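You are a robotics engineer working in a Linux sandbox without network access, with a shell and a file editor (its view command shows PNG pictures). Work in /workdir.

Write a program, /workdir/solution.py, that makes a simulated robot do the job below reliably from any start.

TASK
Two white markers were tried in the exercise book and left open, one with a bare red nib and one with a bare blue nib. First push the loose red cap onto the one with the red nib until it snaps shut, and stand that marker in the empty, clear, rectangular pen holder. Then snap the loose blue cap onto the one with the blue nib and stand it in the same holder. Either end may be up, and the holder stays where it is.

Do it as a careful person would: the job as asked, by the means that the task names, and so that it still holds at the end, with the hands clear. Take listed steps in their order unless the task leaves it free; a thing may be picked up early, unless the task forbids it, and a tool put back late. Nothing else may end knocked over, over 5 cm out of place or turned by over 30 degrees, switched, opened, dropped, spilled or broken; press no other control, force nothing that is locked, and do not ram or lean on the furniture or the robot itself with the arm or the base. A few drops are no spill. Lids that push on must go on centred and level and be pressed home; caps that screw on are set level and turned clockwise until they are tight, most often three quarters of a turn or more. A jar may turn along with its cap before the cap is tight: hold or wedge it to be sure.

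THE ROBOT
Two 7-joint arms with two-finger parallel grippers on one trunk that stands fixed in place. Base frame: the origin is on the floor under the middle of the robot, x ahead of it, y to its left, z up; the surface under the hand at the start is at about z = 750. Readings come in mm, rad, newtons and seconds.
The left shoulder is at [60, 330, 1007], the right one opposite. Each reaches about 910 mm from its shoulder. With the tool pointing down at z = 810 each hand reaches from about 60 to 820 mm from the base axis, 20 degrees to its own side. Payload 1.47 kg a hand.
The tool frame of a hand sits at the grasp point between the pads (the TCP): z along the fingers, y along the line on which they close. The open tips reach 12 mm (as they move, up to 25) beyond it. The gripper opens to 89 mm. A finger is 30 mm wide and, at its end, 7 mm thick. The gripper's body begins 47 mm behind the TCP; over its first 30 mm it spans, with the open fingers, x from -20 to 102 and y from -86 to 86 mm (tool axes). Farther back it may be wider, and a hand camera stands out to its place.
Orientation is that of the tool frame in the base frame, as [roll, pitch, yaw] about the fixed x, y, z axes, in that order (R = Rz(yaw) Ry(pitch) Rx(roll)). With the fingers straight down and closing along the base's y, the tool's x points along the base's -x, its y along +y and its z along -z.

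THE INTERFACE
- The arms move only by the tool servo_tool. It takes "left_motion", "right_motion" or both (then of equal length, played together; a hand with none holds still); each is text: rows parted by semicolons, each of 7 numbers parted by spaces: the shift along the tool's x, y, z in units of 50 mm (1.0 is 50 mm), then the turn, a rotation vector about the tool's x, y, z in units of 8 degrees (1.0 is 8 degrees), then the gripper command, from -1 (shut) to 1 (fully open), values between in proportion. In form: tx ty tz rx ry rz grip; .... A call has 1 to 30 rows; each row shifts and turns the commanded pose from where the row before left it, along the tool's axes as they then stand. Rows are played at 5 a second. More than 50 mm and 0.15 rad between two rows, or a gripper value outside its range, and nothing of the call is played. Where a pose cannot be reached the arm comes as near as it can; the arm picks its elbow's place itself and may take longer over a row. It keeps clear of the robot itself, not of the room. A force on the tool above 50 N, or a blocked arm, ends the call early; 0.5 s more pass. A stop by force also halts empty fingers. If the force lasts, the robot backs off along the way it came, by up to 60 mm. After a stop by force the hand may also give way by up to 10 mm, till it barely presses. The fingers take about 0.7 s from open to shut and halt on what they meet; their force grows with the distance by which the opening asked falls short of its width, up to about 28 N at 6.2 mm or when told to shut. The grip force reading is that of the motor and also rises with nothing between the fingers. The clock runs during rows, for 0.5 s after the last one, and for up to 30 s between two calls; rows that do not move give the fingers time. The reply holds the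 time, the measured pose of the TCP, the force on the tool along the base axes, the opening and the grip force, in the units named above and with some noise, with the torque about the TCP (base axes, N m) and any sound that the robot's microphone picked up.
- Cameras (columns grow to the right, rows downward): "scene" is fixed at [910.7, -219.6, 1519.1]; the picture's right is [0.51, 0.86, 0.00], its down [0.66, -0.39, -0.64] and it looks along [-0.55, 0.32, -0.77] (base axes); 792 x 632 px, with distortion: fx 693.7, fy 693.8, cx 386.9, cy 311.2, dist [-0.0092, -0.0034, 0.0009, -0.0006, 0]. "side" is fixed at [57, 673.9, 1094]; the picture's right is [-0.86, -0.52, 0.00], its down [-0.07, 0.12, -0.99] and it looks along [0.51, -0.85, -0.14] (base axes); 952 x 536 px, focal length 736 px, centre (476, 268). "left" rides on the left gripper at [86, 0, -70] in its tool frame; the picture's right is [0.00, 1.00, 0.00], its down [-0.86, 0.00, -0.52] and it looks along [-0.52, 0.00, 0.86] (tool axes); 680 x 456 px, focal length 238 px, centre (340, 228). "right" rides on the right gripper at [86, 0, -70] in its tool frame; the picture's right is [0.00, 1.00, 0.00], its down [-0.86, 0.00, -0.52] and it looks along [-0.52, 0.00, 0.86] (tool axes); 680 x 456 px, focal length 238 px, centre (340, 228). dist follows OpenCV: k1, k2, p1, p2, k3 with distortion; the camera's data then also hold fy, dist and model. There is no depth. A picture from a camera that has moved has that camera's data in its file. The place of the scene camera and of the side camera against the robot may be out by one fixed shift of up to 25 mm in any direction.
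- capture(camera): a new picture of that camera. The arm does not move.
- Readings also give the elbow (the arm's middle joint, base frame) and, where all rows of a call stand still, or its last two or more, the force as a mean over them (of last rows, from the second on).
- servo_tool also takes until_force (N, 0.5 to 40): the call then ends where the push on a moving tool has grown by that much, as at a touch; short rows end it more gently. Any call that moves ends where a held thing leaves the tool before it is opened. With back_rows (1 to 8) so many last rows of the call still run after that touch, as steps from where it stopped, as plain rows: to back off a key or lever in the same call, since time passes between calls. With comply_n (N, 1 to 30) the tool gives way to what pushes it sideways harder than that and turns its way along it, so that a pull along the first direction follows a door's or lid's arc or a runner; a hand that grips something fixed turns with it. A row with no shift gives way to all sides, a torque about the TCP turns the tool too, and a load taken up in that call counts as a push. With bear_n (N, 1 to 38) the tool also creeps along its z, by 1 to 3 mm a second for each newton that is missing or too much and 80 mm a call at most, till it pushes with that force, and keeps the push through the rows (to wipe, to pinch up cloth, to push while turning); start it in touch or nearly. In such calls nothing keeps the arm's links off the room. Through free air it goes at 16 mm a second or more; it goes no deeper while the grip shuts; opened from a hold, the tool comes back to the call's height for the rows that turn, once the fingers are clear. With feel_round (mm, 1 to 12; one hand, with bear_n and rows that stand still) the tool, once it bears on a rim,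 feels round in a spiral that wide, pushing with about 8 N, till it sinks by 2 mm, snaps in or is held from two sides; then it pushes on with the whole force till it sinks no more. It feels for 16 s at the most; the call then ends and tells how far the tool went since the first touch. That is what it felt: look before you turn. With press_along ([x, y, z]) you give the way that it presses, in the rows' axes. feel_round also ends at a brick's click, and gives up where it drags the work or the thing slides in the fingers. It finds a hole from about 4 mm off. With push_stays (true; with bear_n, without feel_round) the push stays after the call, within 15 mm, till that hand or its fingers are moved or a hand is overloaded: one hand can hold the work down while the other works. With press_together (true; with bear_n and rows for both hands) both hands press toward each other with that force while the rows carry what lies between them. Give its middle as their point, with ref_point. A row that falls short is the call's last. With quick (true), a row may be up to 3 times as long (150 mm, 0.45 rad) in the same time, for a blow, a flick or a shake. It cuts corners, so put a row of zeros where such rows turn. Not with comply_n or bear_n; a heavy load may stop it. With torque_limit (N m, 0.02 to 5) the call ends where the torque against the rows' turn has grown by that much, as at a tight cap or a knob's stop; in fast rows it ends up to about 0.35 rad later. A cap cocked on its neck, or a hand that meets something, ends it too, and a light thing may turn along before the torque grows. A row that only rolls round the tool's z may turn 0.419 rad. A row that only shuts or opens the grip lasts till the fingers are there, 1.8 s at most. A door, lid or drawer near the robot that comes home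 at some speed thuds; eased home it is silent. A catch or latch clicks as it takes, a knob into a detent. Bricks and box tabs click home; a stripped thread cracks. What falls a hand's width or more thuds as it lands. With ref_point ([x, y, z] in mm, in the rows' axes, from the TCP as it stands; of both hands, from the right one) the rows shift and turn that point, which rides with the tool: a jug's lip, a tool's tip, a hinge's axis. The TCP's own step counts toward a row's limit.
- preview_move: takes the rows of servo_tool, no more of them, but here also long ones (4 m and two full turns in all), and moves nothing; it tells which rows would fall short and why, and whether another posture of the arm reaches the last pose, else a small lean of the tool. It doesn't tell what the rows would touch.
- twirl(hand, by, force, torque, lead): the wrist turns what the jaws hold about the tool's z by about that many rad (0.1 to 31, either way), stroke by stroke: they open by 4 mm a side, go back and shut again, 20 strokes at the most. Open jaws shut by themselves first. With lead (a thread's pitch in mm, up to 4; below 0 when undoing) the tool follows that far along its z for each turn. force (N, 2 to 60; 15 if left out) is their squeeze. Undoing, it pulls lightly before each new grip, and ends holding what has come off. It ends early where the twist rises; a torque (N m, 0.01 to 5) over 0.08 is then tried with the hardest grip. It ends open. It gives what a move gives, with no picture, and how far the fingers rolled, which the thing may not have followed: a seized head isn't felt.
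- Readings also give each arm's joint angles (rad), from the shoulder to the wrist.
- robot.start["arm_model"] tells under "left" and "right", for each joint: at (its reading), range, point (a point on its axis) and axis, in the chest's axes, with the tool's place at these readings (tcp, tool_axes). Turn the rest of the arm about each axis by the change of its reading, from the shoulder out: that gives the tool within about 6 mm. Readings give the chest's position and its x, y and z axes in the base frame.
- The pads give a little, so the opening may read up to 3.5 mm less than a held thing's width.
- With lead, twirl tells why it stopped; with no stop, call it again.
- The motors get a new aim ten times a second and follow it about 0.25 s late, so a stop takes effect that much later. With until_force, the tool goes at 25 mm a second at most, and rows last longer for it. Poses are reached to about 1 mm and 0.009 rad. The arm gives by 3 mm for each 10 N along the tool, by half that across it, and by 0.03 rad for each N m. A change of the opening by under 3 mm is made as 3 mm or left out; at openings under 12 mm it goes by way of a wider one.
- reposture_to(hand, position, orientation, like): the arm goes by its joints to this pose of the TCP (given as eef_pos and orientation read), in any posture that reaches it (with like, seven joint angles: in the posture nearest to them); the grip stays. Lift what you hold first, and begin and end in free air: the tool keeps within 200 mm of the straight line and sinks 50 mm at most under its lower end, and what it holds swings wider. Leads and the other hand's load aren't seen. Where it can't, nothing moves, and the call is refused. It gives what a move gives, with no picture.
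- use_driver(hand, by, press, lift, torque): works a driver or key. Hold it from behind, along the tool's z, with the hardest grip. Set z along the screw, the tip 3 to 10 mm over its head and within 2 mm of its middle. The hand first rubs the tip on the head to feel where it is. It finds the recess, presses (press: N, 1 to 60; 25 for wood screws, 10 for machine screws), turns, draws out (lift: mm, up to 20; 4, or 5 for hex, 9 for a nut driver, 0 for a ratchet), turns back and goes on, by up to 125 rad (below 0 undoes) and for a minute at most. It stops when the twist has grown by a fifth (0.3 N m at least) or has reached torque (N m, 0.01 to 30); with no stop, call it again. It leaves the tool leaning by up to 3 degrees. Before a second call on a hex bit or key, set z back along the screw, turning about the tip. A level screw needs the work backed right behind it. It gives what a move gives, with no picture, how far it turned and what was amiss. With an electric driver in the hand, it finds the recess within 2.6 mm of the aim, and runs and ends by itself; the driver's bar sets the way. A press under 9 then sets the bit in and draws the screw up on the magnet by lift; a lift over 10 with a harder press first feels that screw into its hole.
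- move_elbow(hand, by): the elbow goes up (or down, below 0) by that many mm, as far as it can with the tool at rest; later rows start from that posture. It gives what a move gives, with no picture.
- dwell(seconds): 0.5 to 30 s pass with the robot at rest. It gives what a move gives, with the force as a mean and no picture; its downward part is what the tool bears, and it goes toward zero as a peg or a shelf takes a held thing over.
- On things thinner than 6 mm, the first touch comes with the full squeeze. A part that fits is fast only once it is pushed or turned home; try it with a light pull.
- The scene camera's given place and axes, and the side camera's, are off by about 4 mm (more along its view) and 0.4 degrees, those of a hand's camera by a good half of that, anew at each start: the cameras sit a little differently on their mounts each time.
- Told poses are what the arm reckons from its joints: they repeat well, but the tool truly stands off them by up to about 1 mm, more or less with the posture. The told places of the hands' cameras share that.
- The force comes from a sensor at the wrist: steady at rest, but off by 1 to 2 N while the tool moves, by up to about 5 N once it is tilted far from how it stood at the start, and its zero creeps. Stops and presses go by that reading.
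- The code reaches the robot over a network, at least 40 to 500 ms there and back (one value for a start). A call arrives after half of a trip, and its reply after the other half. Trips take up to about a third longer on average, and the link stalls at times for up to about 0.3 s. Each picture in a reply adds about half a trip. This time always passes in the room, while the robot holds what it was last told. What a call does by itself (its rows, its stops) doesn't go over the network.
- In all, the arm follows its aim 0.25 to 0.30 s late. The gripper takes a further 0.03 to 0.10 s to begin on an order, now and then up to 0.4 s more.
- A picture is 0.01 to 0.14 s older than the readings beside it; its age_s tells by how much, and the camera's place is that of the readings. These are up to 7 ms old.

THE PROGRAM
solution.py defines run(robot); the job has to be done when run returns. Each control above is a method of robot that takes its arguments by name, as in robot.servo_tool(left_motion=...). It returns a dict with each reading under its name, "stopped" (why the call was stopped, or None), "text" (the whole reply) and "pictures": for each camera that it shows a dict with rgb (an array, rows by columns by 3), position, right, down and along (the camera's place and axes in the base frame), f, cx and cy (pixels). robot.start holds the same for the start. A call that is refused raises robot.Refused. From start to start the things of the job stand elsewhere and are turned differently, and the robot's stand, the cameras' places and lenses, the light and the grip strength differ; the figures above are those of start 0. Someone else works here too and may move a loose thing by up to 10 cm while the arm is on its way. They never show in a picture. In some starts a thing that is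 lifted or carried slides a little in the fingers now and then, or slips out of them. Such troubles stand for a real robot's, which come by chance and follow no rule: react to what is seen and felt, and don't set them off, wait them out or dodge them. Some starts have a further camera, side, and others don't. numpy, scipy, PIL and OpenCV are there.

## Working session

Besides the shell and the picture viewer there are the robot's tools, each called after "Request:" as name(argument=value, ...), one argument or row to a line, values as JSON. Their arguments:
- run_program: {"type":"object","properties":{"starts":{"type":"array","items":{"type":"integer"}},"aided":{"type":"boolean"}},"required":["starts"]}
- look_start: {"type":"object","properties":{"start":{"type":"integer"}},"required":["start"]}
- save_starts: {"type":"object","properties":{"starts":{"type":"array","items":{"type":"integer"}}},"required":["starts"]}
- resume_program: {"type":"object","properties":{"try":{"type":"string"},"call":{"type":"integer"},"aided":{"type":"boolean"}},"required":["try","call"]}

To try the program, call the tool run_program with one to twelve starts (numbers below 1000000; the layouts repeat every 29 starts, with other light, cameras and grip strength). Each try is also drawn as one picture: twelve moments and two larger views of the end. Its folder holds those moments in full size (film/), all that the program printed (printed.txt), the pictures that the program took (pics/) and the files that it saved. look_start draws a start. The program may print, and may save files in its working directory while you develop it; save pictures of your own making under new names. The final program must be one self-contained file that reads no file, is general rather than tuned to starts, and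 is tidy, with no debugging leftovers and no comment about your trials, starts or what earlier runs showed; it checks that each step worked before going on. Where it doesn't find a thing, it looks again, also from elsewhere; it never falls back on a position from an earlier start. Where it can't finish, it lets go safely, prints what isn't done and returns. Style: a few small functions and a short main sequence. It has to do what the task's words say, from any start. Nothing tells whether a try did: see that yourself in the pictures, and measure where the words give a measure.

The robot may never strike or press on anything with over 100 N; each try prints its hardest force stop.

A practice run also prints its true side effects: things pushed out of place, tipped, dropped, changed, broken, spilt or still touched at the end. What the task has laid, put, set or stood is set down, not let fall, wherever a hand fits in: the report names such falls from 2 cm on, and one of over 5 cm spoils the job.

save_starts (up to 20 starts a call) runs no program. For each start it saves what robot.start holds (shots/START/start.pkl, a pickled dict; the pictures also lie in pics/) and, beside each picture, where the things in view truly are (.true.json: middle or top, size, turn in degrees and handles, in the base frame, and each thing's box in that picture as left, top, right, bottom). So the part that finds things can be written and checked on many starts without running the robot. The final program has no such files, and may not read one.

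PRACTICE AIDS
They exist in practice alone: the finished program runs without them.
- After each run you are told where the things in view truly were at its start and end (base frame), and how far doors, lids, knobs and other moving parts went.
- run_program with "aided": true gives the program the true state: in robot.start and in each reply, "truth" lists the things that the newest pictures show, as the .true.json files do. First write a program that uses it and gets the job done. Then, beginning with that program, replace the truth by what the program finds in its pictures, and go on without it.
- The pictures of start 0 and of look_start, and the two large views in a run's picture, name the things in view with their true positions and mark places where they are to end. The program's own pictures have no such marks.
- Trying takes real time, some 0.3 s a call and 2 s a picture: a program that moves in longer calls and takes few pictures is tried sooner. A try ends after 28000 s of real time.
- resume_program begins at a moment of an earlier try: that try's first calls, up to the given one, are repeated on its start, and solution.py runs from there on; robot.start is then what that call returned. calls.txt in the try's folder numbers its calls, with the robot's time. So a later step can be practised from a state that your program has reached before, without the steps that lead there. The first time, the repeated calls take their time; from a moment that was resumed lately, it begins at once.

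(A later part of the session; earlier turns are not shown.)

```bash
cd /workdir && cat runs/012_start0/log.txt | head -150 && cat runs/012_start0/printed.txt | head -40
```

```text
      v2 1.34 1.34 1.34
      v2 0.62 0.57 0.57
      v2 0.82 0.53 0.50
      v2 0.58 0.55 0.46
      v2 0.95 0.95 0.93
      v3 1.37 1.37 1.37
  found pen holder [582.2  85.  750. ] err [1.2 0. ] -0
      v4 0.59 0.59 0.29
  found red marker [ 639.6 -147.7  758. ] err [-0.3  1.9  0. ] tilt 90/90 yaw 173/117.0
  chose right [ 547.3 -136.4  776.5] [ -7.   0. 180.] room 44
      v5 0.67 0.67
  grab right red marker 15.7 err [-1.8  1.   0. ] tilt 90/90 yaw 172/-96.0 t 51.8 call 28
      v6 0.86 0.40 0.31
  found red cap [601.5 200.3 750. ] err [1.5 0.3 0. ] tilt 0/0 yaw 0/-90.0
  chose left [601.5 200.3 789. ] [-180.    0.  180.] room 19
      v7 0.87
  grab left red cap 14.9 err [ 1.8 -0.8  0. ] tilt 0/0 yaw 0/-90.0 t 74.8 call 42
  chose right [528.  -23.1 845.2] [-85.1   0.  -90. ] room 30
  feel right True left [ 0.4  1.  17.8] foot [526.7  -3.5 751.9] F [-0.7  0.5  0.6]
  refit red marker v8 score 0.62 change 2.8 err [-0.3  1.5  0.1] tilt 1/0 yaw -81/-85.0
  refit red cap v9 score 0.54 change 8.7 err [ 4.8 -2.8 -0.5] tilt 18/0 yaw -26/-115.0
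  refit red marker v10 score 0.51 change 2.8 err [-0.3  2.3  2.2] tilt 2/0 yaw -83/-85.0
  refit red cap v11 score 0.58 change 10.3 err [ 0.1 -0.6  0.2] tilt 18/17 yaw 158/-115.0
  refit red marker v12 score 0.62 change 4.2 err [-0.1  0.8 -0.5] tilt 1/0 yaw -75/-85.0
  refit red cap v13 score 0.52 change 0.9 err [ 0.8 -0.6  0.9] tilt 3/2 yaw -60/-115.0
  feel left True left [ 0.5 -0.5  9. ] foot [527.5  -4.1 868. ] F [ 0.1 -0.3  0.3]
  press False [-1.   0.7  8.5] [528.1  -4.9 906.7]
    short left [528.   -5.2 948.8] [-0.4  0.9 -5.4] 0.0 [0.71, 0.37, -0.1, 1.63, 0.03, 1.14, 0.16]
  feel left True left [ 0.8 -0.6  8.8] foot  F [ 0.2 -0.1  0.3]
    ! 133.1 snap None
  press True [-2.4  1.4 15.3] [529.6  -6.6 926.3]
    short left [528.2  -5.2 945.9] [ -0.9   1.2 -11.3] 0.0 [0.7, 0.38, -0.1, 1.64, 0.03, 1.13, 0.17]
  grab left capped red marker 14.3 err [-0.3  1.  -0.5] tilt 1/0 yaw -75/-85.0 t 141.2 call 89
  chose left [ 598.5   85.8 1073.8] [ 155.6    0.  -164.6] room 63
  refit capped red marker v15 score 0.68 change 0.4 err [-0.8  0.7 -0.5] tilt 0/0 yaw -120/-84.0
      v15 1.05 1.05 1.05
  feel left True left [ 0.2 -0.3  8.8] foot [602.5  86.8 752.8] F [ 0.3  0.  -0.2]
  feel left False left [ 0.5  1.  -0.2] foot [602.1  86.2 754.5] F [ 0.3 -0.2 -1. ]
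      v16 1.20 1.20 1.20
  found pen holder [582.6  84.6 750. ] err [0.6 0.6] 0
  in holder [ 34.5 -24.3 135. ] [[610.0, 72.0, 824.0], 12] t 195.2
      v18 1.20 1.20 1.20
  found pen holder [582.8  84.6 750. ] err [0.8 0.6] -0
      v19 0.60 0.46 0.07
  found blue marker [ 481.3 -128.4  759. ] err [0.9 1.5 0. ] tilt 90/90 yaw 88/86.0
  chose right [484.4 -56.5 776.5] [-92.5   0.  180. ] room 38
      v20 0.53
  grab right blue marker 17.6 err [-0.5  1.   0. ] tilt 90/90 yaw 87/177.0 t 219.8 call 131
      v21 0.93 0.41 0.40
  found blue cap [481.  170.5 750. ] err [1.  1.5 0.5] tilt 0/0 yaw 0/-90.0
  chose left [481.  170.5 789. ] [-180.    0.  180.] room 24
      v22 0.93
  grab left blue cap 19.7 err [ 1.5 -0.3  0.5] tilt 0/0 yaw 0/-90.0 t 240.9 call 145
  chose right [528.  -22.8 823.4] [-85.1   0.  -90. ] room 55
  feel right True left [ 1.3 -0.4 17.5] foot [527.8  -5.3 751.5] F [-1.1  0.3  1. ]
  refit blue marker v23 score 0.61 change 2.7 err [-0.3  0.8  1.5] tilt 2/0 yaw -85/-85.0
  refit blue cap v24 score 0.42 change 9.9 err [ 5.1 -2.5 -1.8] tilt 17/0 yaw -25/-116.0
  refit blue marker v25 score 0.60 change 3.2 err [-0.4  2.3  2.5] tilt 3/0 yaw -85/-85.0
  refit blue cap v26 score 0.50 change 9.2 err [ 6.7 -3.1  0.1] tilt 23/15 yaw -28/-115.0
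  refit blue marker v27 score 0.35 change 43.0 err [-1.9 20.9 19.1] tilt 22/0 yaw -85/-85.0
  refit blue cap v28 score 0.62 change 2.8 err [ 5.  -2.4  0.7] tilt 4/37 yaw -63/-115.0
  feel left True left [ 0.4 -8.  19.2] foot [527.5  -1.8 872.5] F [-0.2 -0.8  0.1]
the blue cap does not slide over the nib
      v29 1.21 1.21 1.20
  found pen holder [582.6  84.4 750. ] err [0.6 0.4] -0
  chose right [529.8 -43.5 820.7] [ -85.1    0.  -111.6] room 65
  feel right True left [-0.3  0.8 24.8] foot [526.5  -4.8 758.4] F [-0.5 -0.5  1.1]
  refit blue marker v30 score 0.39 change 41.6 err [-3.1 41.6 29.7] tilt 19/22 yaw -85/-85.0
  refit blue cap v31 score 0.82 change 17.1 err [ 0.1 -0.6 -0.7] tilt 34/41 yaw 154/-116.0
  refit blue marker v32 score 0.62 change 71.0 err [-1.1  9.5 -2.2] tilt 11/22 yaw 95/-85.0
  refit blue cap v33 score 0.86 change 3.4 err [ 1.7 -1.  -0.6] tilt 19/16 yaw -80/-117.0
  refit blue marker v34 score 0.56 change 6.3 err [-1.   7.  -1.4] tilt 14/22 yaw 95/-85.0
  refit blue cap v35 score 0.50 change 2.2 err [ 2.  -0.9  0.9] tilt 15/17 yaw 116/-116.0
  feel left True left [-0.3  1.   8.9] foot [527.3 -16.6 841.8] F [ 0.6 -2.1  2.1]
  press False [-0.8  0.6 10.5] [526.3  -7.  878. ]
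    short left [524.7   3.9 920.2] [ 0.1 -0.9 -7.8] 0.0 [-0.1, 0.32, 0.71, 1.96, -0.02, 0.74, 0.13]
  feel left True left [-0.   2.2  9.9] foot  F [ 0.1 -0.3  0.9]
    ! 359.0 snap None
  press True [-2.   2.9 13.8] [527.9  -3.5 900.9]
    short left [526.2   2.9 918.6] [-1.2 -0.2 -8.6] 0.0 [-0.08, 0.35, 0.69, 1.91, -0.04, 0.8, 0.15]
  grab left capped blue marker 20.8 err [-1.5  7.8 -1.4] tilt 15/22 yaw 96/-85.0 t 368.3 call 225
  chose left [ 559.3   86.9 1051.5] [ 154.     0.  -164.6] room 52
  refit capped blue marker v37 score 0.71 change 10.2 err [ 0.   0.7 -0. ] tilt 5/5 yaw 155/-87.0
      v37 0.99 0.99 0.99
  feel left True left [0.4 0.2 8.9] foot [564.5  86.7 752.9] F [ 0.3 -0.9  0.5]
  feel left False left [ 0.  -0.1  0.4] foot [564.   86.8 755.2] F [ 0.1 -0.7 -0.3]
      v38 0.95 0.95 0.95
  found pen holder [582.2  84.6 750. ] err [ 0.2 -0.4] -1
  in holder [-30.3  18.3 113.5] [[557.0, 95.0, 814.0], 10] t 418.6
END t 420.9 calls 252
```

View /workdir/runs/012_start0/film.png

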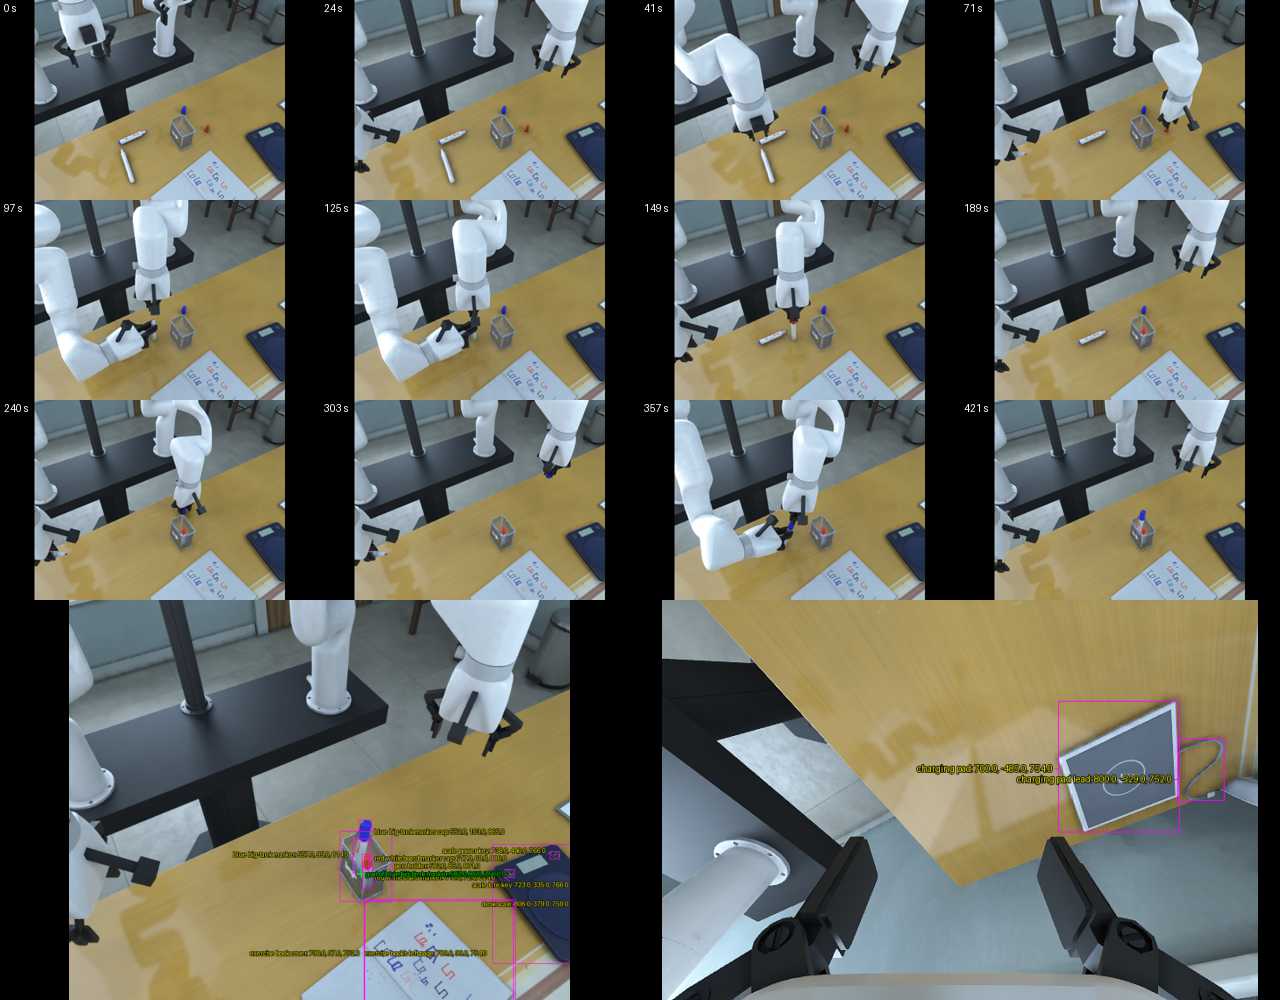

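```bash
cd /workdir && cat build.sh && cat src/p0_head.py src/p1_see.py
```

```text
#!/bin/sh
cd /workdir; cat src/p0_head.py src/p1_see.py src/p2_hand.py src/p3_job.py > core.py
for e in "$@"; do F="$F src/$e.py"; done
cat core.py $F > solution.py; python -c "import ast;ast.parse(open('solution.py').read())" && wc -l core.py
"""Snap the loose caps onto two markers and stand the markers in the pen holder.

One hand stands a marker nib up on the desk.  The other sets the cap on it,
presses it home and carries the marker by its cap into the holder.
Lengths are in mm, angles in degrees and places in the robot's base frame.
"""
from collections import namedtuple
from itertools import combinations, product

import cv2
import numpy as np
from scipy.spatial.transform import Rotation

UP = np.array([0.0, 0.0, 1.0])
DESK = 750.0
SAFE = DESK + 165               # hands and their loads travel above this height
GAP = 32.0                      # opening of the jaws around a marker or cap
HOLDER_HALF = np.array([42.0, 27.5])
HOLDER_RIM = DESK + 102

# Outlines as (distance from the marker's rear end or the cap's mouth, radius).
OUTLINES = {
    "red": dict(barrel=((0, 6), (7, 8), (117, 8)), nose=((119, 5.5), (122, 5.5), (134, 2.3)),
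                nib=((134, 2), (138, 2), (141, 1)), cap=((0, 8), (12, 8), (14, 5.8), (36, 5.6))),
    "blue": dict(barrel=((0, 7), (5, 9), (94, 9)), nose=((96, 6.2), (100, 6.2), (113, 2.5)),
                 nib=((113, 2.2), (117, 2), (120, 1)), cap=((0, 9.2), (37, 8.6), (39, 7))),
}

Rod = namedtuple("Rod", "foot axis")        # a marker's rear end or a cap's mouth, and its axis
Box = namedtuple("Box", "foot yaw")         # the middle of the holder's bottom, and its long side


class Trouble(Exception):
    """A step did not work out."""


# ---------------------------------------------------------------- geometry

def unit(vector):
    return vector / np.linalg.norm(vector)


def heading(angle):
    return np.array([np.cos(np.radians(angle)), np.sin(np.radians(angle)), 0.0])


def azimuth(vector):
    return np.degrees(np.arctan2(vector[1], vector[0]))


def wrap(angle):
    return (angle + 180) % 360 - 180


def at_height(point, z):
    return np.array([point[0], point[1], z], float)


def along(rod, distance):
    return rod.foot + distance * rod.axis


def posture(yaw, tilt=0, roll=0, up=UP):
    """Fingers pointing against `up` with the camera toward yaw, then tipped forward and sideways."""
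    lean = Rotation.align_vectors([up], [UP])[0]
    return (lean * Rotation.from_euler("ZXY", [yaw, 180 + roll, tilt], degrees=True)).as_matrix()


def hand_shape():
    """Points that fill a hand with its jaws at GAP: fingers, links, body, wrist and camera."""
    w = GAP / 2
    boxes = [(-15, 15, w, w + 7, 15, 25), (-15, 15, w, w + 14, -15, 15), (-15, 15, w, w + 32, -32, -15),
             (-12, 12, w, w + 53, -62, -34), (-22, 22, 0, 52, -70, -47), (-38, 38, 0, 52, -160, -70),
             (-50, 50, 0, 50, -290, -160), (-58, -35, 0, 21, -124, -84), (68, 104, 0, 15, -98, -65)]
    half = [point for box in boxes for point in product(
        *(np.linspace(low, high, int((high - low) / 14) + 2) for low, high in zip(box[::2], box[1::2])))]
    return np.vstack([half, np.multiply(half, (1, -1, 1))])


HAND = hand_shape()


# ---------------------------------------------------------------- seeing

def ramp(values, low, high):
    return np.clip((values - low) / (high - low), 0, 1)


def sample(image, pixels):
    """The image's mean over each row of pixels."""
    return cv2.remap(image, pixels.astype("float32"), None, cv2.INTER_LINEAR).mean(1)


def climb(score, start, steps):
    """Hill-climb with ever finer steps; gives the best score and its parameters."""
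    place = np.array(start, float)
    best = score(place)
    for scale in (1, 0.5, 0.25, 0.125):
        for _ in range(15):
            trials = [place + sign * scale * step for step in np.diag(steps) for sign in (1, -1)]
            scores = [score(trial) for trial in trials]
            if max(scores) <= best:
                break
            best, place = max(scores), trials[np.argmax(scores)]
    return best, place


def best_of(guesses):
    return max(guesses, key=lambda guess: guess[0], default=(0.0, None))


class View:
    """A picture split into layers: red, blue, pale (not wood) and thin pale lines."""

    def __init__(self, picture, eye, axes):
        self.eye, self.axes = eye, axes
        self.f, self.centre = picture["f"], np.array([picture["cx"], picture["cy"]])
        r, g, b = cv2.GaussianBlur(picture["rgb"].astype("float32"), (0, 0), 0.6).transpose(2, 0, 1)
        red = ramp((r - np.maximum(g, b)) / (r + 25), 0.22, 0.52)
        blue = ramp((b - np.maximum(r, g)) / (b + 25), 0.2, 0.5)
        lines = cv2.morphologyEx(ramp((b + 5) / (r + 5), 0.4, 1.2), cv2.MORPH_TOPHAT, np.ones((9, 9)))
        self.layers = {"red": red, "blue": blue, "pale": ramp((b + 5) / (g + 5), 0.6, 1.0),
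                       "lines": ramp(lines, 0.03, 0.3)}
        self.lit = (np.maximum(r, b) > 70) | (red + blue > 0.2)

    def pixels(self, points):
        seen = (points - self.eye) @ self.axes.T
        return self.centre + self.f * seen[..., :2] / np.maximum(seen[..., 2:], 1)

    def patches(self, colour, z, area):
        """Where patches of a colour and of roughly this area lie within reach, if at height z."""
        _, _, stats, middles = cv2.connectedComponentsWithStats((self.layers[colour] > 0.3).astype("uint8"))
        for pixel, count in zip(middles[1:], stats[1:, cv2.CC_STAT_AREA]):
            ray = np.append((pixel - self.centre) / self.f, 1) @ self.axes
            depth = (z - self.eye[2]) / min(ray[2], -1e-3)
            point, size = self.eye + depth * ray, count * (depth / self.f) ** 2 / np.linalg.norm(ray)
            if 250 < point[0] < 800 and abs(point[1]) < 550 and 0.12 < size / area < 3.5:
                yield point

    def contrast(self, layer, outline, rod):
        """How much more of a layer lies inside a round thing's outline than just around it."""
        across = unit(np.cross(rod.axis, [0.6, 0.4, 1.0]))
        turns = np.linspace(0, 2 * np.pi, 16, endpoint=False)[:, None]
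        circle = np.cos(turns) * across + np.sin(turns) * np.cross(rod.axis, across)
        rings = self.pixels(np.array([along(rod, s) + radius * circle for s, radius in outline]))
        low = np.maximum(rings.min((0, 1)).astype(int) - 4, 0)
        high = np.minimum(rings.max((0, 1)).astype(int) + 6, self.lit.shape[::-1])
        if min(high - low) < 9 or np.abs(rings).max() > 3000:
            return 0.0
        fine = np.zeros((high - low)[::-1] * 3, "uint8")
        corners = np.round((rings - low) * 3 + 1).astype("int32")
        for pair in zip(corners, corners[1:]):
            cv2.fillConvexPoly(fine, cv2.convexHull(np.vstack(pair)), 255)
        inside = cv2.resize(fine, high - low, interpolation=cv2.INTER_AREA) / np.float32(255)
        around = cv2.dilate(inside, np.ones((7, 7))) - inside
        window = np.s_[low[1]:high[1], low[0]:high[0]]
        values, lit = self.layers[layer][window], self.lit[window]
        within = (values * lit * inside).sum() / max((lit * inside).sum(), 0.4 * inside.sum(), 1)
        without = (values * lit * around).sum() / max((lit * around).sum(), 1)
        return (within - without) / (1 - 0.6 * without)


def camera_place(pictures, told, axes):
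    """Where a hand's camera really sits (tool frame), going by the tips of its wide open fingers."""
    edges = [((x, 44.4, 12), (0, -0.6, 0)) for x in range(-12, 13, 4)]
    edges += [((15, y, 12), (0.4, 0, 0.4)) for y in range(46, 51)]
    points, outward = np.vstack([edges, np.multiply(edges, (1, -1, 1))]).transpose(1, 0, 2)
    bright = sum(np.log(picture["rgb"][..., 0].astype("float32") + 20) for picture in pictures)
    shifts = np.mgrid[-7:7:0.5, -7:7:0.5, -11:11:0.6].reshape(3, -1).T @ axes
    view = View(pictures[0], told, axes)
    step = (sample(bright, view.pixels(points + outward - shifts[:, None]))
            - sample(bright, view.pixels(points - outward - shifts[:, None])))
    return told + shifts[step > step.max() - 0.02 * np.ptp(step)].mean(0)


class Piece:
    """A marker or cap.  Its parts are (weight, layer, outline), the coloured one last."""

    def __init__(self, name, parts, sure, grips):
        self.name, self.parts, self.sure, self.grips = name, parts, sure, grips
        _, self.colour, outline = parts[-1]
        self.radius = max(radius for _, radius in parts[0][2])
        self.length = outline[-1][0]
        self.mark = (outline[0][0] + self.length) / 2
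        self.area = (self.length - outline[0][0]) * 2 * outline[0][1]
        self.is_cap = len(parts) == 1
        self.place = None

    def match(self, view, rod):
        """How well all the parts show at this place, from 0 to 1."""
        return np.prod([max(view.contrast(layer, outline, rod), 0.01) ** weight
                        for weight, layer, outline in self.parts])

    def fit(self, view, rod_at, starts, steps):
        def score(numbers):
            return self.match(view, rod_at(numbers))
        best, numbers = climb(score, max(starts, key=score), steps)
        return best, rod_at(numbers)

    def guesses(self, view):
        """Scored places where the piece may be lying on the desk or, if a cap, standing."""
        def lying(p):
            return Rod(at_height(p, DESK + self.radius) - self.mark * heading(p[2]), heading(p[2]))

        for x, y, _ in view.patches(self.colour, DESK + self.radius, self.area):
            for half in (0, 180):
                yield self.fit(view, lying, [(x, y, half + a) for a in range(0, 180, 6)], (2, 2, 2))
        if self.is_cap:
            for x, y, _ in view.patches(self.colour, DESK + self.mark, self.area):
                yield self.fit(view, lambda p: Rod(at_height(p, DESK), UP), [(x, y)], (2, 2))


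class Pen:
    """The marker and the cap of one colour, apart and together."""

    def __init__(self, colour, barrel, nose, nib, cap):
        self.seat = barrel[-1][0]
        body, grips = (0.5, "pale", barrel), [nib[-1][0] - s for s in (48, 42, 54)]
        self.marker = Piece(f"{colour} marker", (body, (0.3, "pale", nose), (0.2, colour, nib)), 0.33, grips)
        self.cap = Piece(f"{colour} cap", ((1, colour, cap),), 0.6, [22])
        seated = [(self.seat + s, radius) for s, radius in cap]
        self.whole = Piece(f"capped {colour} marker", (body, (0.5, colour, seated)), 0.5, grips)
        self.snapped = False


class Holder:
    """The clear pen holder, which shows only by its edges."""

    name, sure, place = "pen holder", 0.5, None

    @staticmethod
    def match(view, lines, feet, yaw):
        corners = [heading(yaw) * a * (HOLDER_HALF[0] - 1.5) + heading(yaw + 90) * b * (HOLDER_HALF[1] - 1.5)
                   for a, b in ((1, 1), (1, -1), (-1, -1), (-1, 1))]
        low, high = 2 * UP, (HOLDER_RIM - DESK - 1) * UP
        edges = [(a + z, b + z) for a, b in zip(corners, np.roll(corners, 1, 0)) for z in (low, high, high)]
        edges += [(a + low, a + high) for a in corners]
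        points = np.vstack([np.linspace(a, b, 7)[1:-1] for a, b in edges])
        return sample(lines, view.pixels(feet[:, None] + points))

    def guesses(self, view):
        """Scored places where the holder may be standing."""
        lines = view.layers["lines"]
        soft = cv2.GaussianBlur(lines, (0, 0), 2) - cv2.GaussianBlur(lines, (0, 0), 8)
        sharp = soft + lines
        grid = np.mgrid[250:800:5, -400:500:5, DESK:DESK + 1].reshape(3, -1).T
        for yaw in range(0, 180, 10):
            x, y, _ = grid[self.match(view, soft, grid, yaw).argmax()]
            best, p = climb(lambda p: self.match(view, sharp, at_height(p, DESK)[None], p[2])[0],
                            (x, y, yaw), (3, 3, 4))
            yield best, Box(at_height(p, DESK), p[2])
```

```bash
cd /workdir && cat src/p2_hand.py src/dbg.py
```

```text
# ---------------------------------------------------------------- moving

class Hand:
    """One arm with its gripper, its camera and the piece that it holds."""

    def __init__(self, robot, readings, side):
        self.robot, self.readings, self.side = robot, readings, side
        self.sign = 1 if side == "left" else -1
        self.shoulder = np.add(readings["arm_model"][side]["point"][0], readings["chest position"])
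        picture = readings["pictures"][side]
        self.eye = (picture["position"] - self.pos) @ self.rot
        self.eye_axes = np.array([picture[key] for key in ("right", "down", "along")]) @ self.rot
        self.grip, self.heard = 1.0, ""
        self.piece = self.load = self.taken_at = None

    def read(self, name):
        return np.array(self.readings[f"{self.side}_{name}"], float)

    @property
    def pos(self):
        return self.read("eef_pos")

    @property
    def rot(self):
        return Rotation.from_euler("xyz", self.read("orientation")).as_matrix()

    @property
    def yaw(self):
        return azimuth(self.rot[:, 1]) + 90

    @property
    def carried(self):
        return Rod(self.pos + self.rot @ self.load.foot, self.rot @ self.load.axis)

    def bearing(self, point):
        return azimuth(point - self.shoulder)

    def distance(self, point):
        return np.linalg.norm((point - self.shoulder)[:2])

    def points(self, pos, rot):
        """Points that fill the hand and its load at a pose."""
        load = [along(self.load, s) for s in np.linspace(0, self.piece.length, 12)] if self.piece else []
        return pos + np.vstack([HAND, *load]) @ rot.T

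    def raised(self, pos, *rots):
        """The place at or above pos from which nothing hangs below the safe height."""
        return pos + UP * max(0, *(SAFE - self.points(pos, rot)[:, 2].min() for rot in rots))

    def pose_for(self, rod, yaw):
        """The pose that stands the load at rod; the fingers never point upward for it."""
        tilt = np.degrees(np.arctan2(self.load.axis[0], -self.load.axis[2]))
        rot = posture(yaw, min(tilt, 90), up=rod.axis)
        return rod.foot - rot @ self.load.foot, rot

    def turns(self, pos, rot, count):
        """Orientations on the way to a pose, turning the way round that the wrist allows."""
        middle = self.bearing(self.pos) + self.sign * np.degrees(self.read("joint angles")[6]) / 2
        first = middle + wrap(self.yaw - middle)
        last = self.bearing(pos) + wrap(azimuth(rot[:, 1]) + 90 - self.bearing(pos))
        tipped = posture(first).T @ self.rot
        rest = Rotation.from_matrix(tipped.T @ posture(last).T @ rot).as_rotvec()
        count = max(count, int((np.radians(abs(last - first)) + np.linalg.norm(rest)) / 0.14) + 1)
        return [posture(first + (last - first) * t) @ tipped @ Rotation.from_rotvec(rest * t).as_matrix()
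                for t in np.linspace(0, 1, count + 1)]

    def rows(self, pos, rot, step):
        rots = self.turns(pos, rot, int(np.linalg.norm(pos - self.pos) / step) + 1)
        shift = (pos - self.pos) / (len(rots) - 1)
        return [[*(shift @ a / 50), *(Rotation.from_matrix(a.T @ b).as_rotvec(degrees=True) / 8)]
                for a, b in zip(rots, rots[1:])]

    def motion(self, rows):
        return {f"{self.side}_motion": ";".join(" ".join(f"{v:.5f}" for v in (*row, self.grip)) for row in rows)}

    def within_reach(self, pos, rot):
        """Whether the arm gets there without stretching its elbow out."""
        wrist = pos - 247 * rot[:, 2] - self.shoulder
        return np.linalg.norm(wrist - 76 * unit(wrist - (wrist @ rot[:, 2]) * rot[:, 2])) < 632

    def gets_to(self, pos, rot):
        rows = self.rows(pos, rot, 100)
        rows = rows if len(rows) <= 30 else np.add(rows[:len(rows) // 2 * 2:2], rows[1::2])
        return f"{self.side} hand would fall short" not in self.robot.preview_move(**self.motion(rows))

    def play(self, rows, **options):
        """Play rows; gives True if a touch that was asked for ended them."""
        for first in range(0, len(rows), 30):
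            reply = self.robot.servo_tool(**self.motion(rows[first:first + 30]), **options)
            self.readings.update(reply)
            self.heard += str(reply.get("heard", ""))
            self.check_load()
            if reply["stopped"] and options and "as was asked" in reply["stopped"]:
                return True
            if reply["stopped"]:
                raise Trouble(reply["stopped"])
        return False

    def check_load(self):
        if self.piece and self.read("opening") < 8:
            piece, self.piece = self.piece, None
            piece.place = Rod(at_height(self.pos, DESK), UP)
            raise Trouble(f"the {piece.name} slipped out of the {self.side} hand")

    def move(self, pos, rot=None):
        self.play(self.rows(pos, self.rot if rot is None else rot, 40) + [[0] * 6])

    def feel(self, pos, rot=None, step=5, force=6):
        """Move gently; gives True if something was touched on the way."""
        return self.play(self.rows(pos, self.rot if rot is None else rot, step), until_force=force)

    def approach(self, pos, rot=None):
        if self.feel(pos, rot):
            raise Trouble(f"the {self.side} hand met something on its way")

    def travel(self, pos, rot):
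        """Go up, across at the safe height and gently down to a pose."""
        rots = self.turns(pos, rot, 4)
        start, above = self.raised(self.pos, *rots), self.raised(pos, rot)
        if start[2] > self.pos[2] + 2:
            self.move(start)
        self.move(self.raised(pos, *rots), rot)
        if self.pos[2] > above[2] + 3:
            self.move(above, rot)
        if above[2] > pos[2]:
            self.approach(pos, rot)

    def park(self):
        self.travel(np.array([520, self.sign * 330, SAFE + 45]), posture(-self.sign * 60))

    def jaws(self, opening):
        self.grip = opening / 44.5 - 1
        self.play([[0] * 6])

    def grab(self, piece, rod):
        """Shut the jaws on a piece, which they bring into their middle plane."""
        self.jaws(0)
        if not 10 < self.read("opening") < 22:
            self.jaws(GAP)
            raise Trouble(f"the {self.side} hand did not get hold of the {piece.name}")
        self.load = Rod((rod.foot - self.pos) @ self.rot * (1, 0, 1), unit(rod.axis @ self.rot * (1, 0, 1)))
        self.piece, self.taken_at, piece.place = piece, (self.pos, self.rot), None

    def release(self):
        self.piece = None
        self.jaws(GAP)

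    def press(self, way, limit):
        """Push on in small steps up to a force; gives True once a snap has been heard."""
        unloaded = self.read("wrist_force")
        for _ in range(25):
            if "snap" in self.heard or (unloaded - self.read("wrist_force")) @ way > limit:
                break
            self.play([[*(1.2 * way @ self.rot / 50), 0, 0, 0]])
        return "snap" in self.heard

    def picture(self):
        return self.robot.capture(camera=self.side)["pictures"][self.side]

    def look(self):
        return View(self.picture(), self.pos + self.rot @ self.eye, self.eye_axes @ self.rot.T)

    def hover(self, point):
        """Bring the camera straight over a point, or as near as the arm reaches."""
        yaw = self.bearing(point)
        reach = np.clip(self.distance(point) - 57, 280, 690)
        if not self.piece:
            self.jaws(89)
        self.travel(at_height(self.shoulder + reach * heading(yaw), SAFE + 45), posture(yaw, 20))

    def refit(self, view):
        """Correct how the load sits in the jaws from another camera's view; gives the change."""
        before = self.carried
        pos, rot, piece = self.pos, self.rot, self.piece

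        def slid(p):
            axis = Rotation.from_rotvec(p[2] * rot[:, 1], degrees=True).apply(before.axis)
            return Rod(along(before, piece.mark) + rot @ (p[0], 0, p[1]) - piece.mark * axis, axis)

        starts = product(range(-15, 16, 3), range(-15, 16, 3), range(-16, 17, 8))
        score, rod = piece.fit(view, slid, starts, (1.5, 1.5, 3))
        if score < piece.sure * 0.6:
            raise Trouble(f"the {piece.name} is not seen in the {self.side} hand")
        self.load = Rod((rod.foot - pos) @ rot, rod.axis @ rot)
        return max(np.linalg.norm(along(rod, s) - along(before, s)) for s in (0, piece.length))




# ================= debug wrapper
import builtins, pickle, traceback
np.set_printoptions(precision=1,suppress=True,linewidth=200)
def print(*a):
    with open('log.txt','a') as f: builtins.print(*a,file=f)
TR={}; CNT=[0]; CALLS=[0]; RB=[None]
TN={'red marker':'red whiteboard marker','blue marker':'blue big-tank marker','red cap':'red whiteboard marker cap','blue cap':'blue big-tank marker cap','capped red marker':'red whiteboard marker','capped blue marker':'blue big-tank marker','pen holder':'pen holder'}
class Wrap:
    def __init__(s,r): s.r=r; s.start=r.start; s.Refused=r.Refused; s.clock=0
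    def __getattr__(s,k):
        def f(**kw):
            out=getattr(s.r,k)(**kw); CALLS[0]+=1; s.clock=out.get('clock',s.clock)
            for t in out.get('truth',[]): TR[t['name']]=t
            if k=='servo_tool' and (out.get('heard') or (out['stopped'] and 'as was asked' not in out['stopped'])): print('    !',s.clock,out.get('heard'),out['stopped'])
            if k=='preview_move' and any('fall short' in q for q in out): print('    preview',[str(v)[:150] for q,v in out.items() if 'fall short' in q])
            return out
        return f
def terr(piece,rod):
    t=TR.get(TN[piece.name])
    if not t or rod is None: return ''
    if isinstance(rod,Box): return 'err %s %.0f'%((rod.foot-t['centre'])[:2],wrap(2*(rod.yaw-t['yaw']))/2)
    L=piece.length if 'capped' not in piece.name else (141 if 'red' in piece.name else 120)
    return 'err %s tilt %.0f/%s yaw %.0f/%s'%(along(rod,L/2)-t['centre'],np.degrees(np.arccos(np.clip(rod.axis[2],-1,1))),t['tilt'],azimuth(rod.axis),t['yaw'])
def hook(cls,name,after):
    old=getattr(cls,name)
    def new(self,*a,**k):
        r=old(self,*a,**k); after(self,r,*a,**k); return r
    setattr(cls,name,new)
_pic=Hand.picture
def picture(self):
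    p=_pic(self); self.last=p; return p
Hand.picture=picture
def _look(self,v):
    CNT[0]+=1; v.n=CNT[0]; import sys; who=sys._getframe(2).f_code.co_name
    pickle.dump(dict(pic=self.last,eye=v.eye,axes=v.axes,T=dict(TR),side=self.side,pos=self.pos,rot=self.rot,hands=[(h.pos,h.rot,h.piece and h.piece.name,h.load and tuple(h.load)) for h in JOB[0].hands]),open('v%02d_%s_%s.pkl'%(v.n,self.side[0],who.strip('<>')),'wb'))
hook(Hand,'look',_look)
_best=best_of
def best_of(g):
    g=sorted(g,key=lambda x:-x[0]); print('      v%d'%CNT[0],' '.join('%.2f'%x[0] for x in g[:3])); return _best(g)
hook(Job,'find',lambda s,r,t:print('  found',t.name,r.foot,terr(t,r)))
def _ch(s,r,h,o,w,b=None): print('  chose',h.side,r[0],Rotation.from_matrix(r[1]).as_euler('ZXY',degrees=True),'room %.0f'%s.room(h.points(*r),b))
hook(Job,'choose',_ch)
hook(Hand,'grab',lambda s,r,p,rod:print('  grab',s.side,p.name,s.read('opening'),terr(p,rod),'t',RB[0].clock,'call',CALLS[0]))
_fit=Piece.fit
def fit(self,*a):
    r=_fit(self,*a); self.lastscore=r[0]; return r
Piece.fit=fit
hook(Hand,'refit',lambda s,r,v:print('  refit',s.piece.name,'v%d score %.2f change %.1f'%(v.n,s.piece.lastscore,r),terr(s.piece,s.carried)))
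def _mv(s,r,pos,rot=None):
    e=np.linalg.norm(s.pos-pos); a=0 if rot is None else np.degrees(Rotation.from_matrix(s.rot.T@rot).magnitude())
    if e>4 or a>2: print('    short',s.side,pos,s.pos-pos,'%.1f'%a,np.round(s.read('joint angles'),2).tolist())
hook(Hand,'move',_mv)
def _feel(s,r,pos,rot=None,step=5,force=6):
    if r or step<5: print('  feel',s.side,r,'left',s.pos-pos,'foot',s.carried.foot if s.piece else '','F',s.read('wrist_force'))
    elif np.linalg.norm(s.pos-pos)>3: print('    short feel',s.side,s.pos-pos,np.round(s.read('joint angles'),2).tolist())
hook(Hand,'feel',_feel)
hook(Hand,'press',lambda s,r,w,l:print('  press',r,s.read('wrist_force'),s.pos))
hook(Job,'in_holder',lambda s,r,p:print('  in holder',r,[TR.get(TN[p.whole.name],{}).get(k) for k in('centre','tilt')],'t',RB[0].clock))
JOB=[None]
def _init(s,r,robot): JOB[0]=s
hook(Job,'__init__',_init)
_run=run
def run(robot):
    RB[0]=Wrap(robot)
    try: _run(RB[0])
    except Exception: print(traceback.format_exc())
    print('END t',RB[0].clock,'calls',CALLS[0])
```

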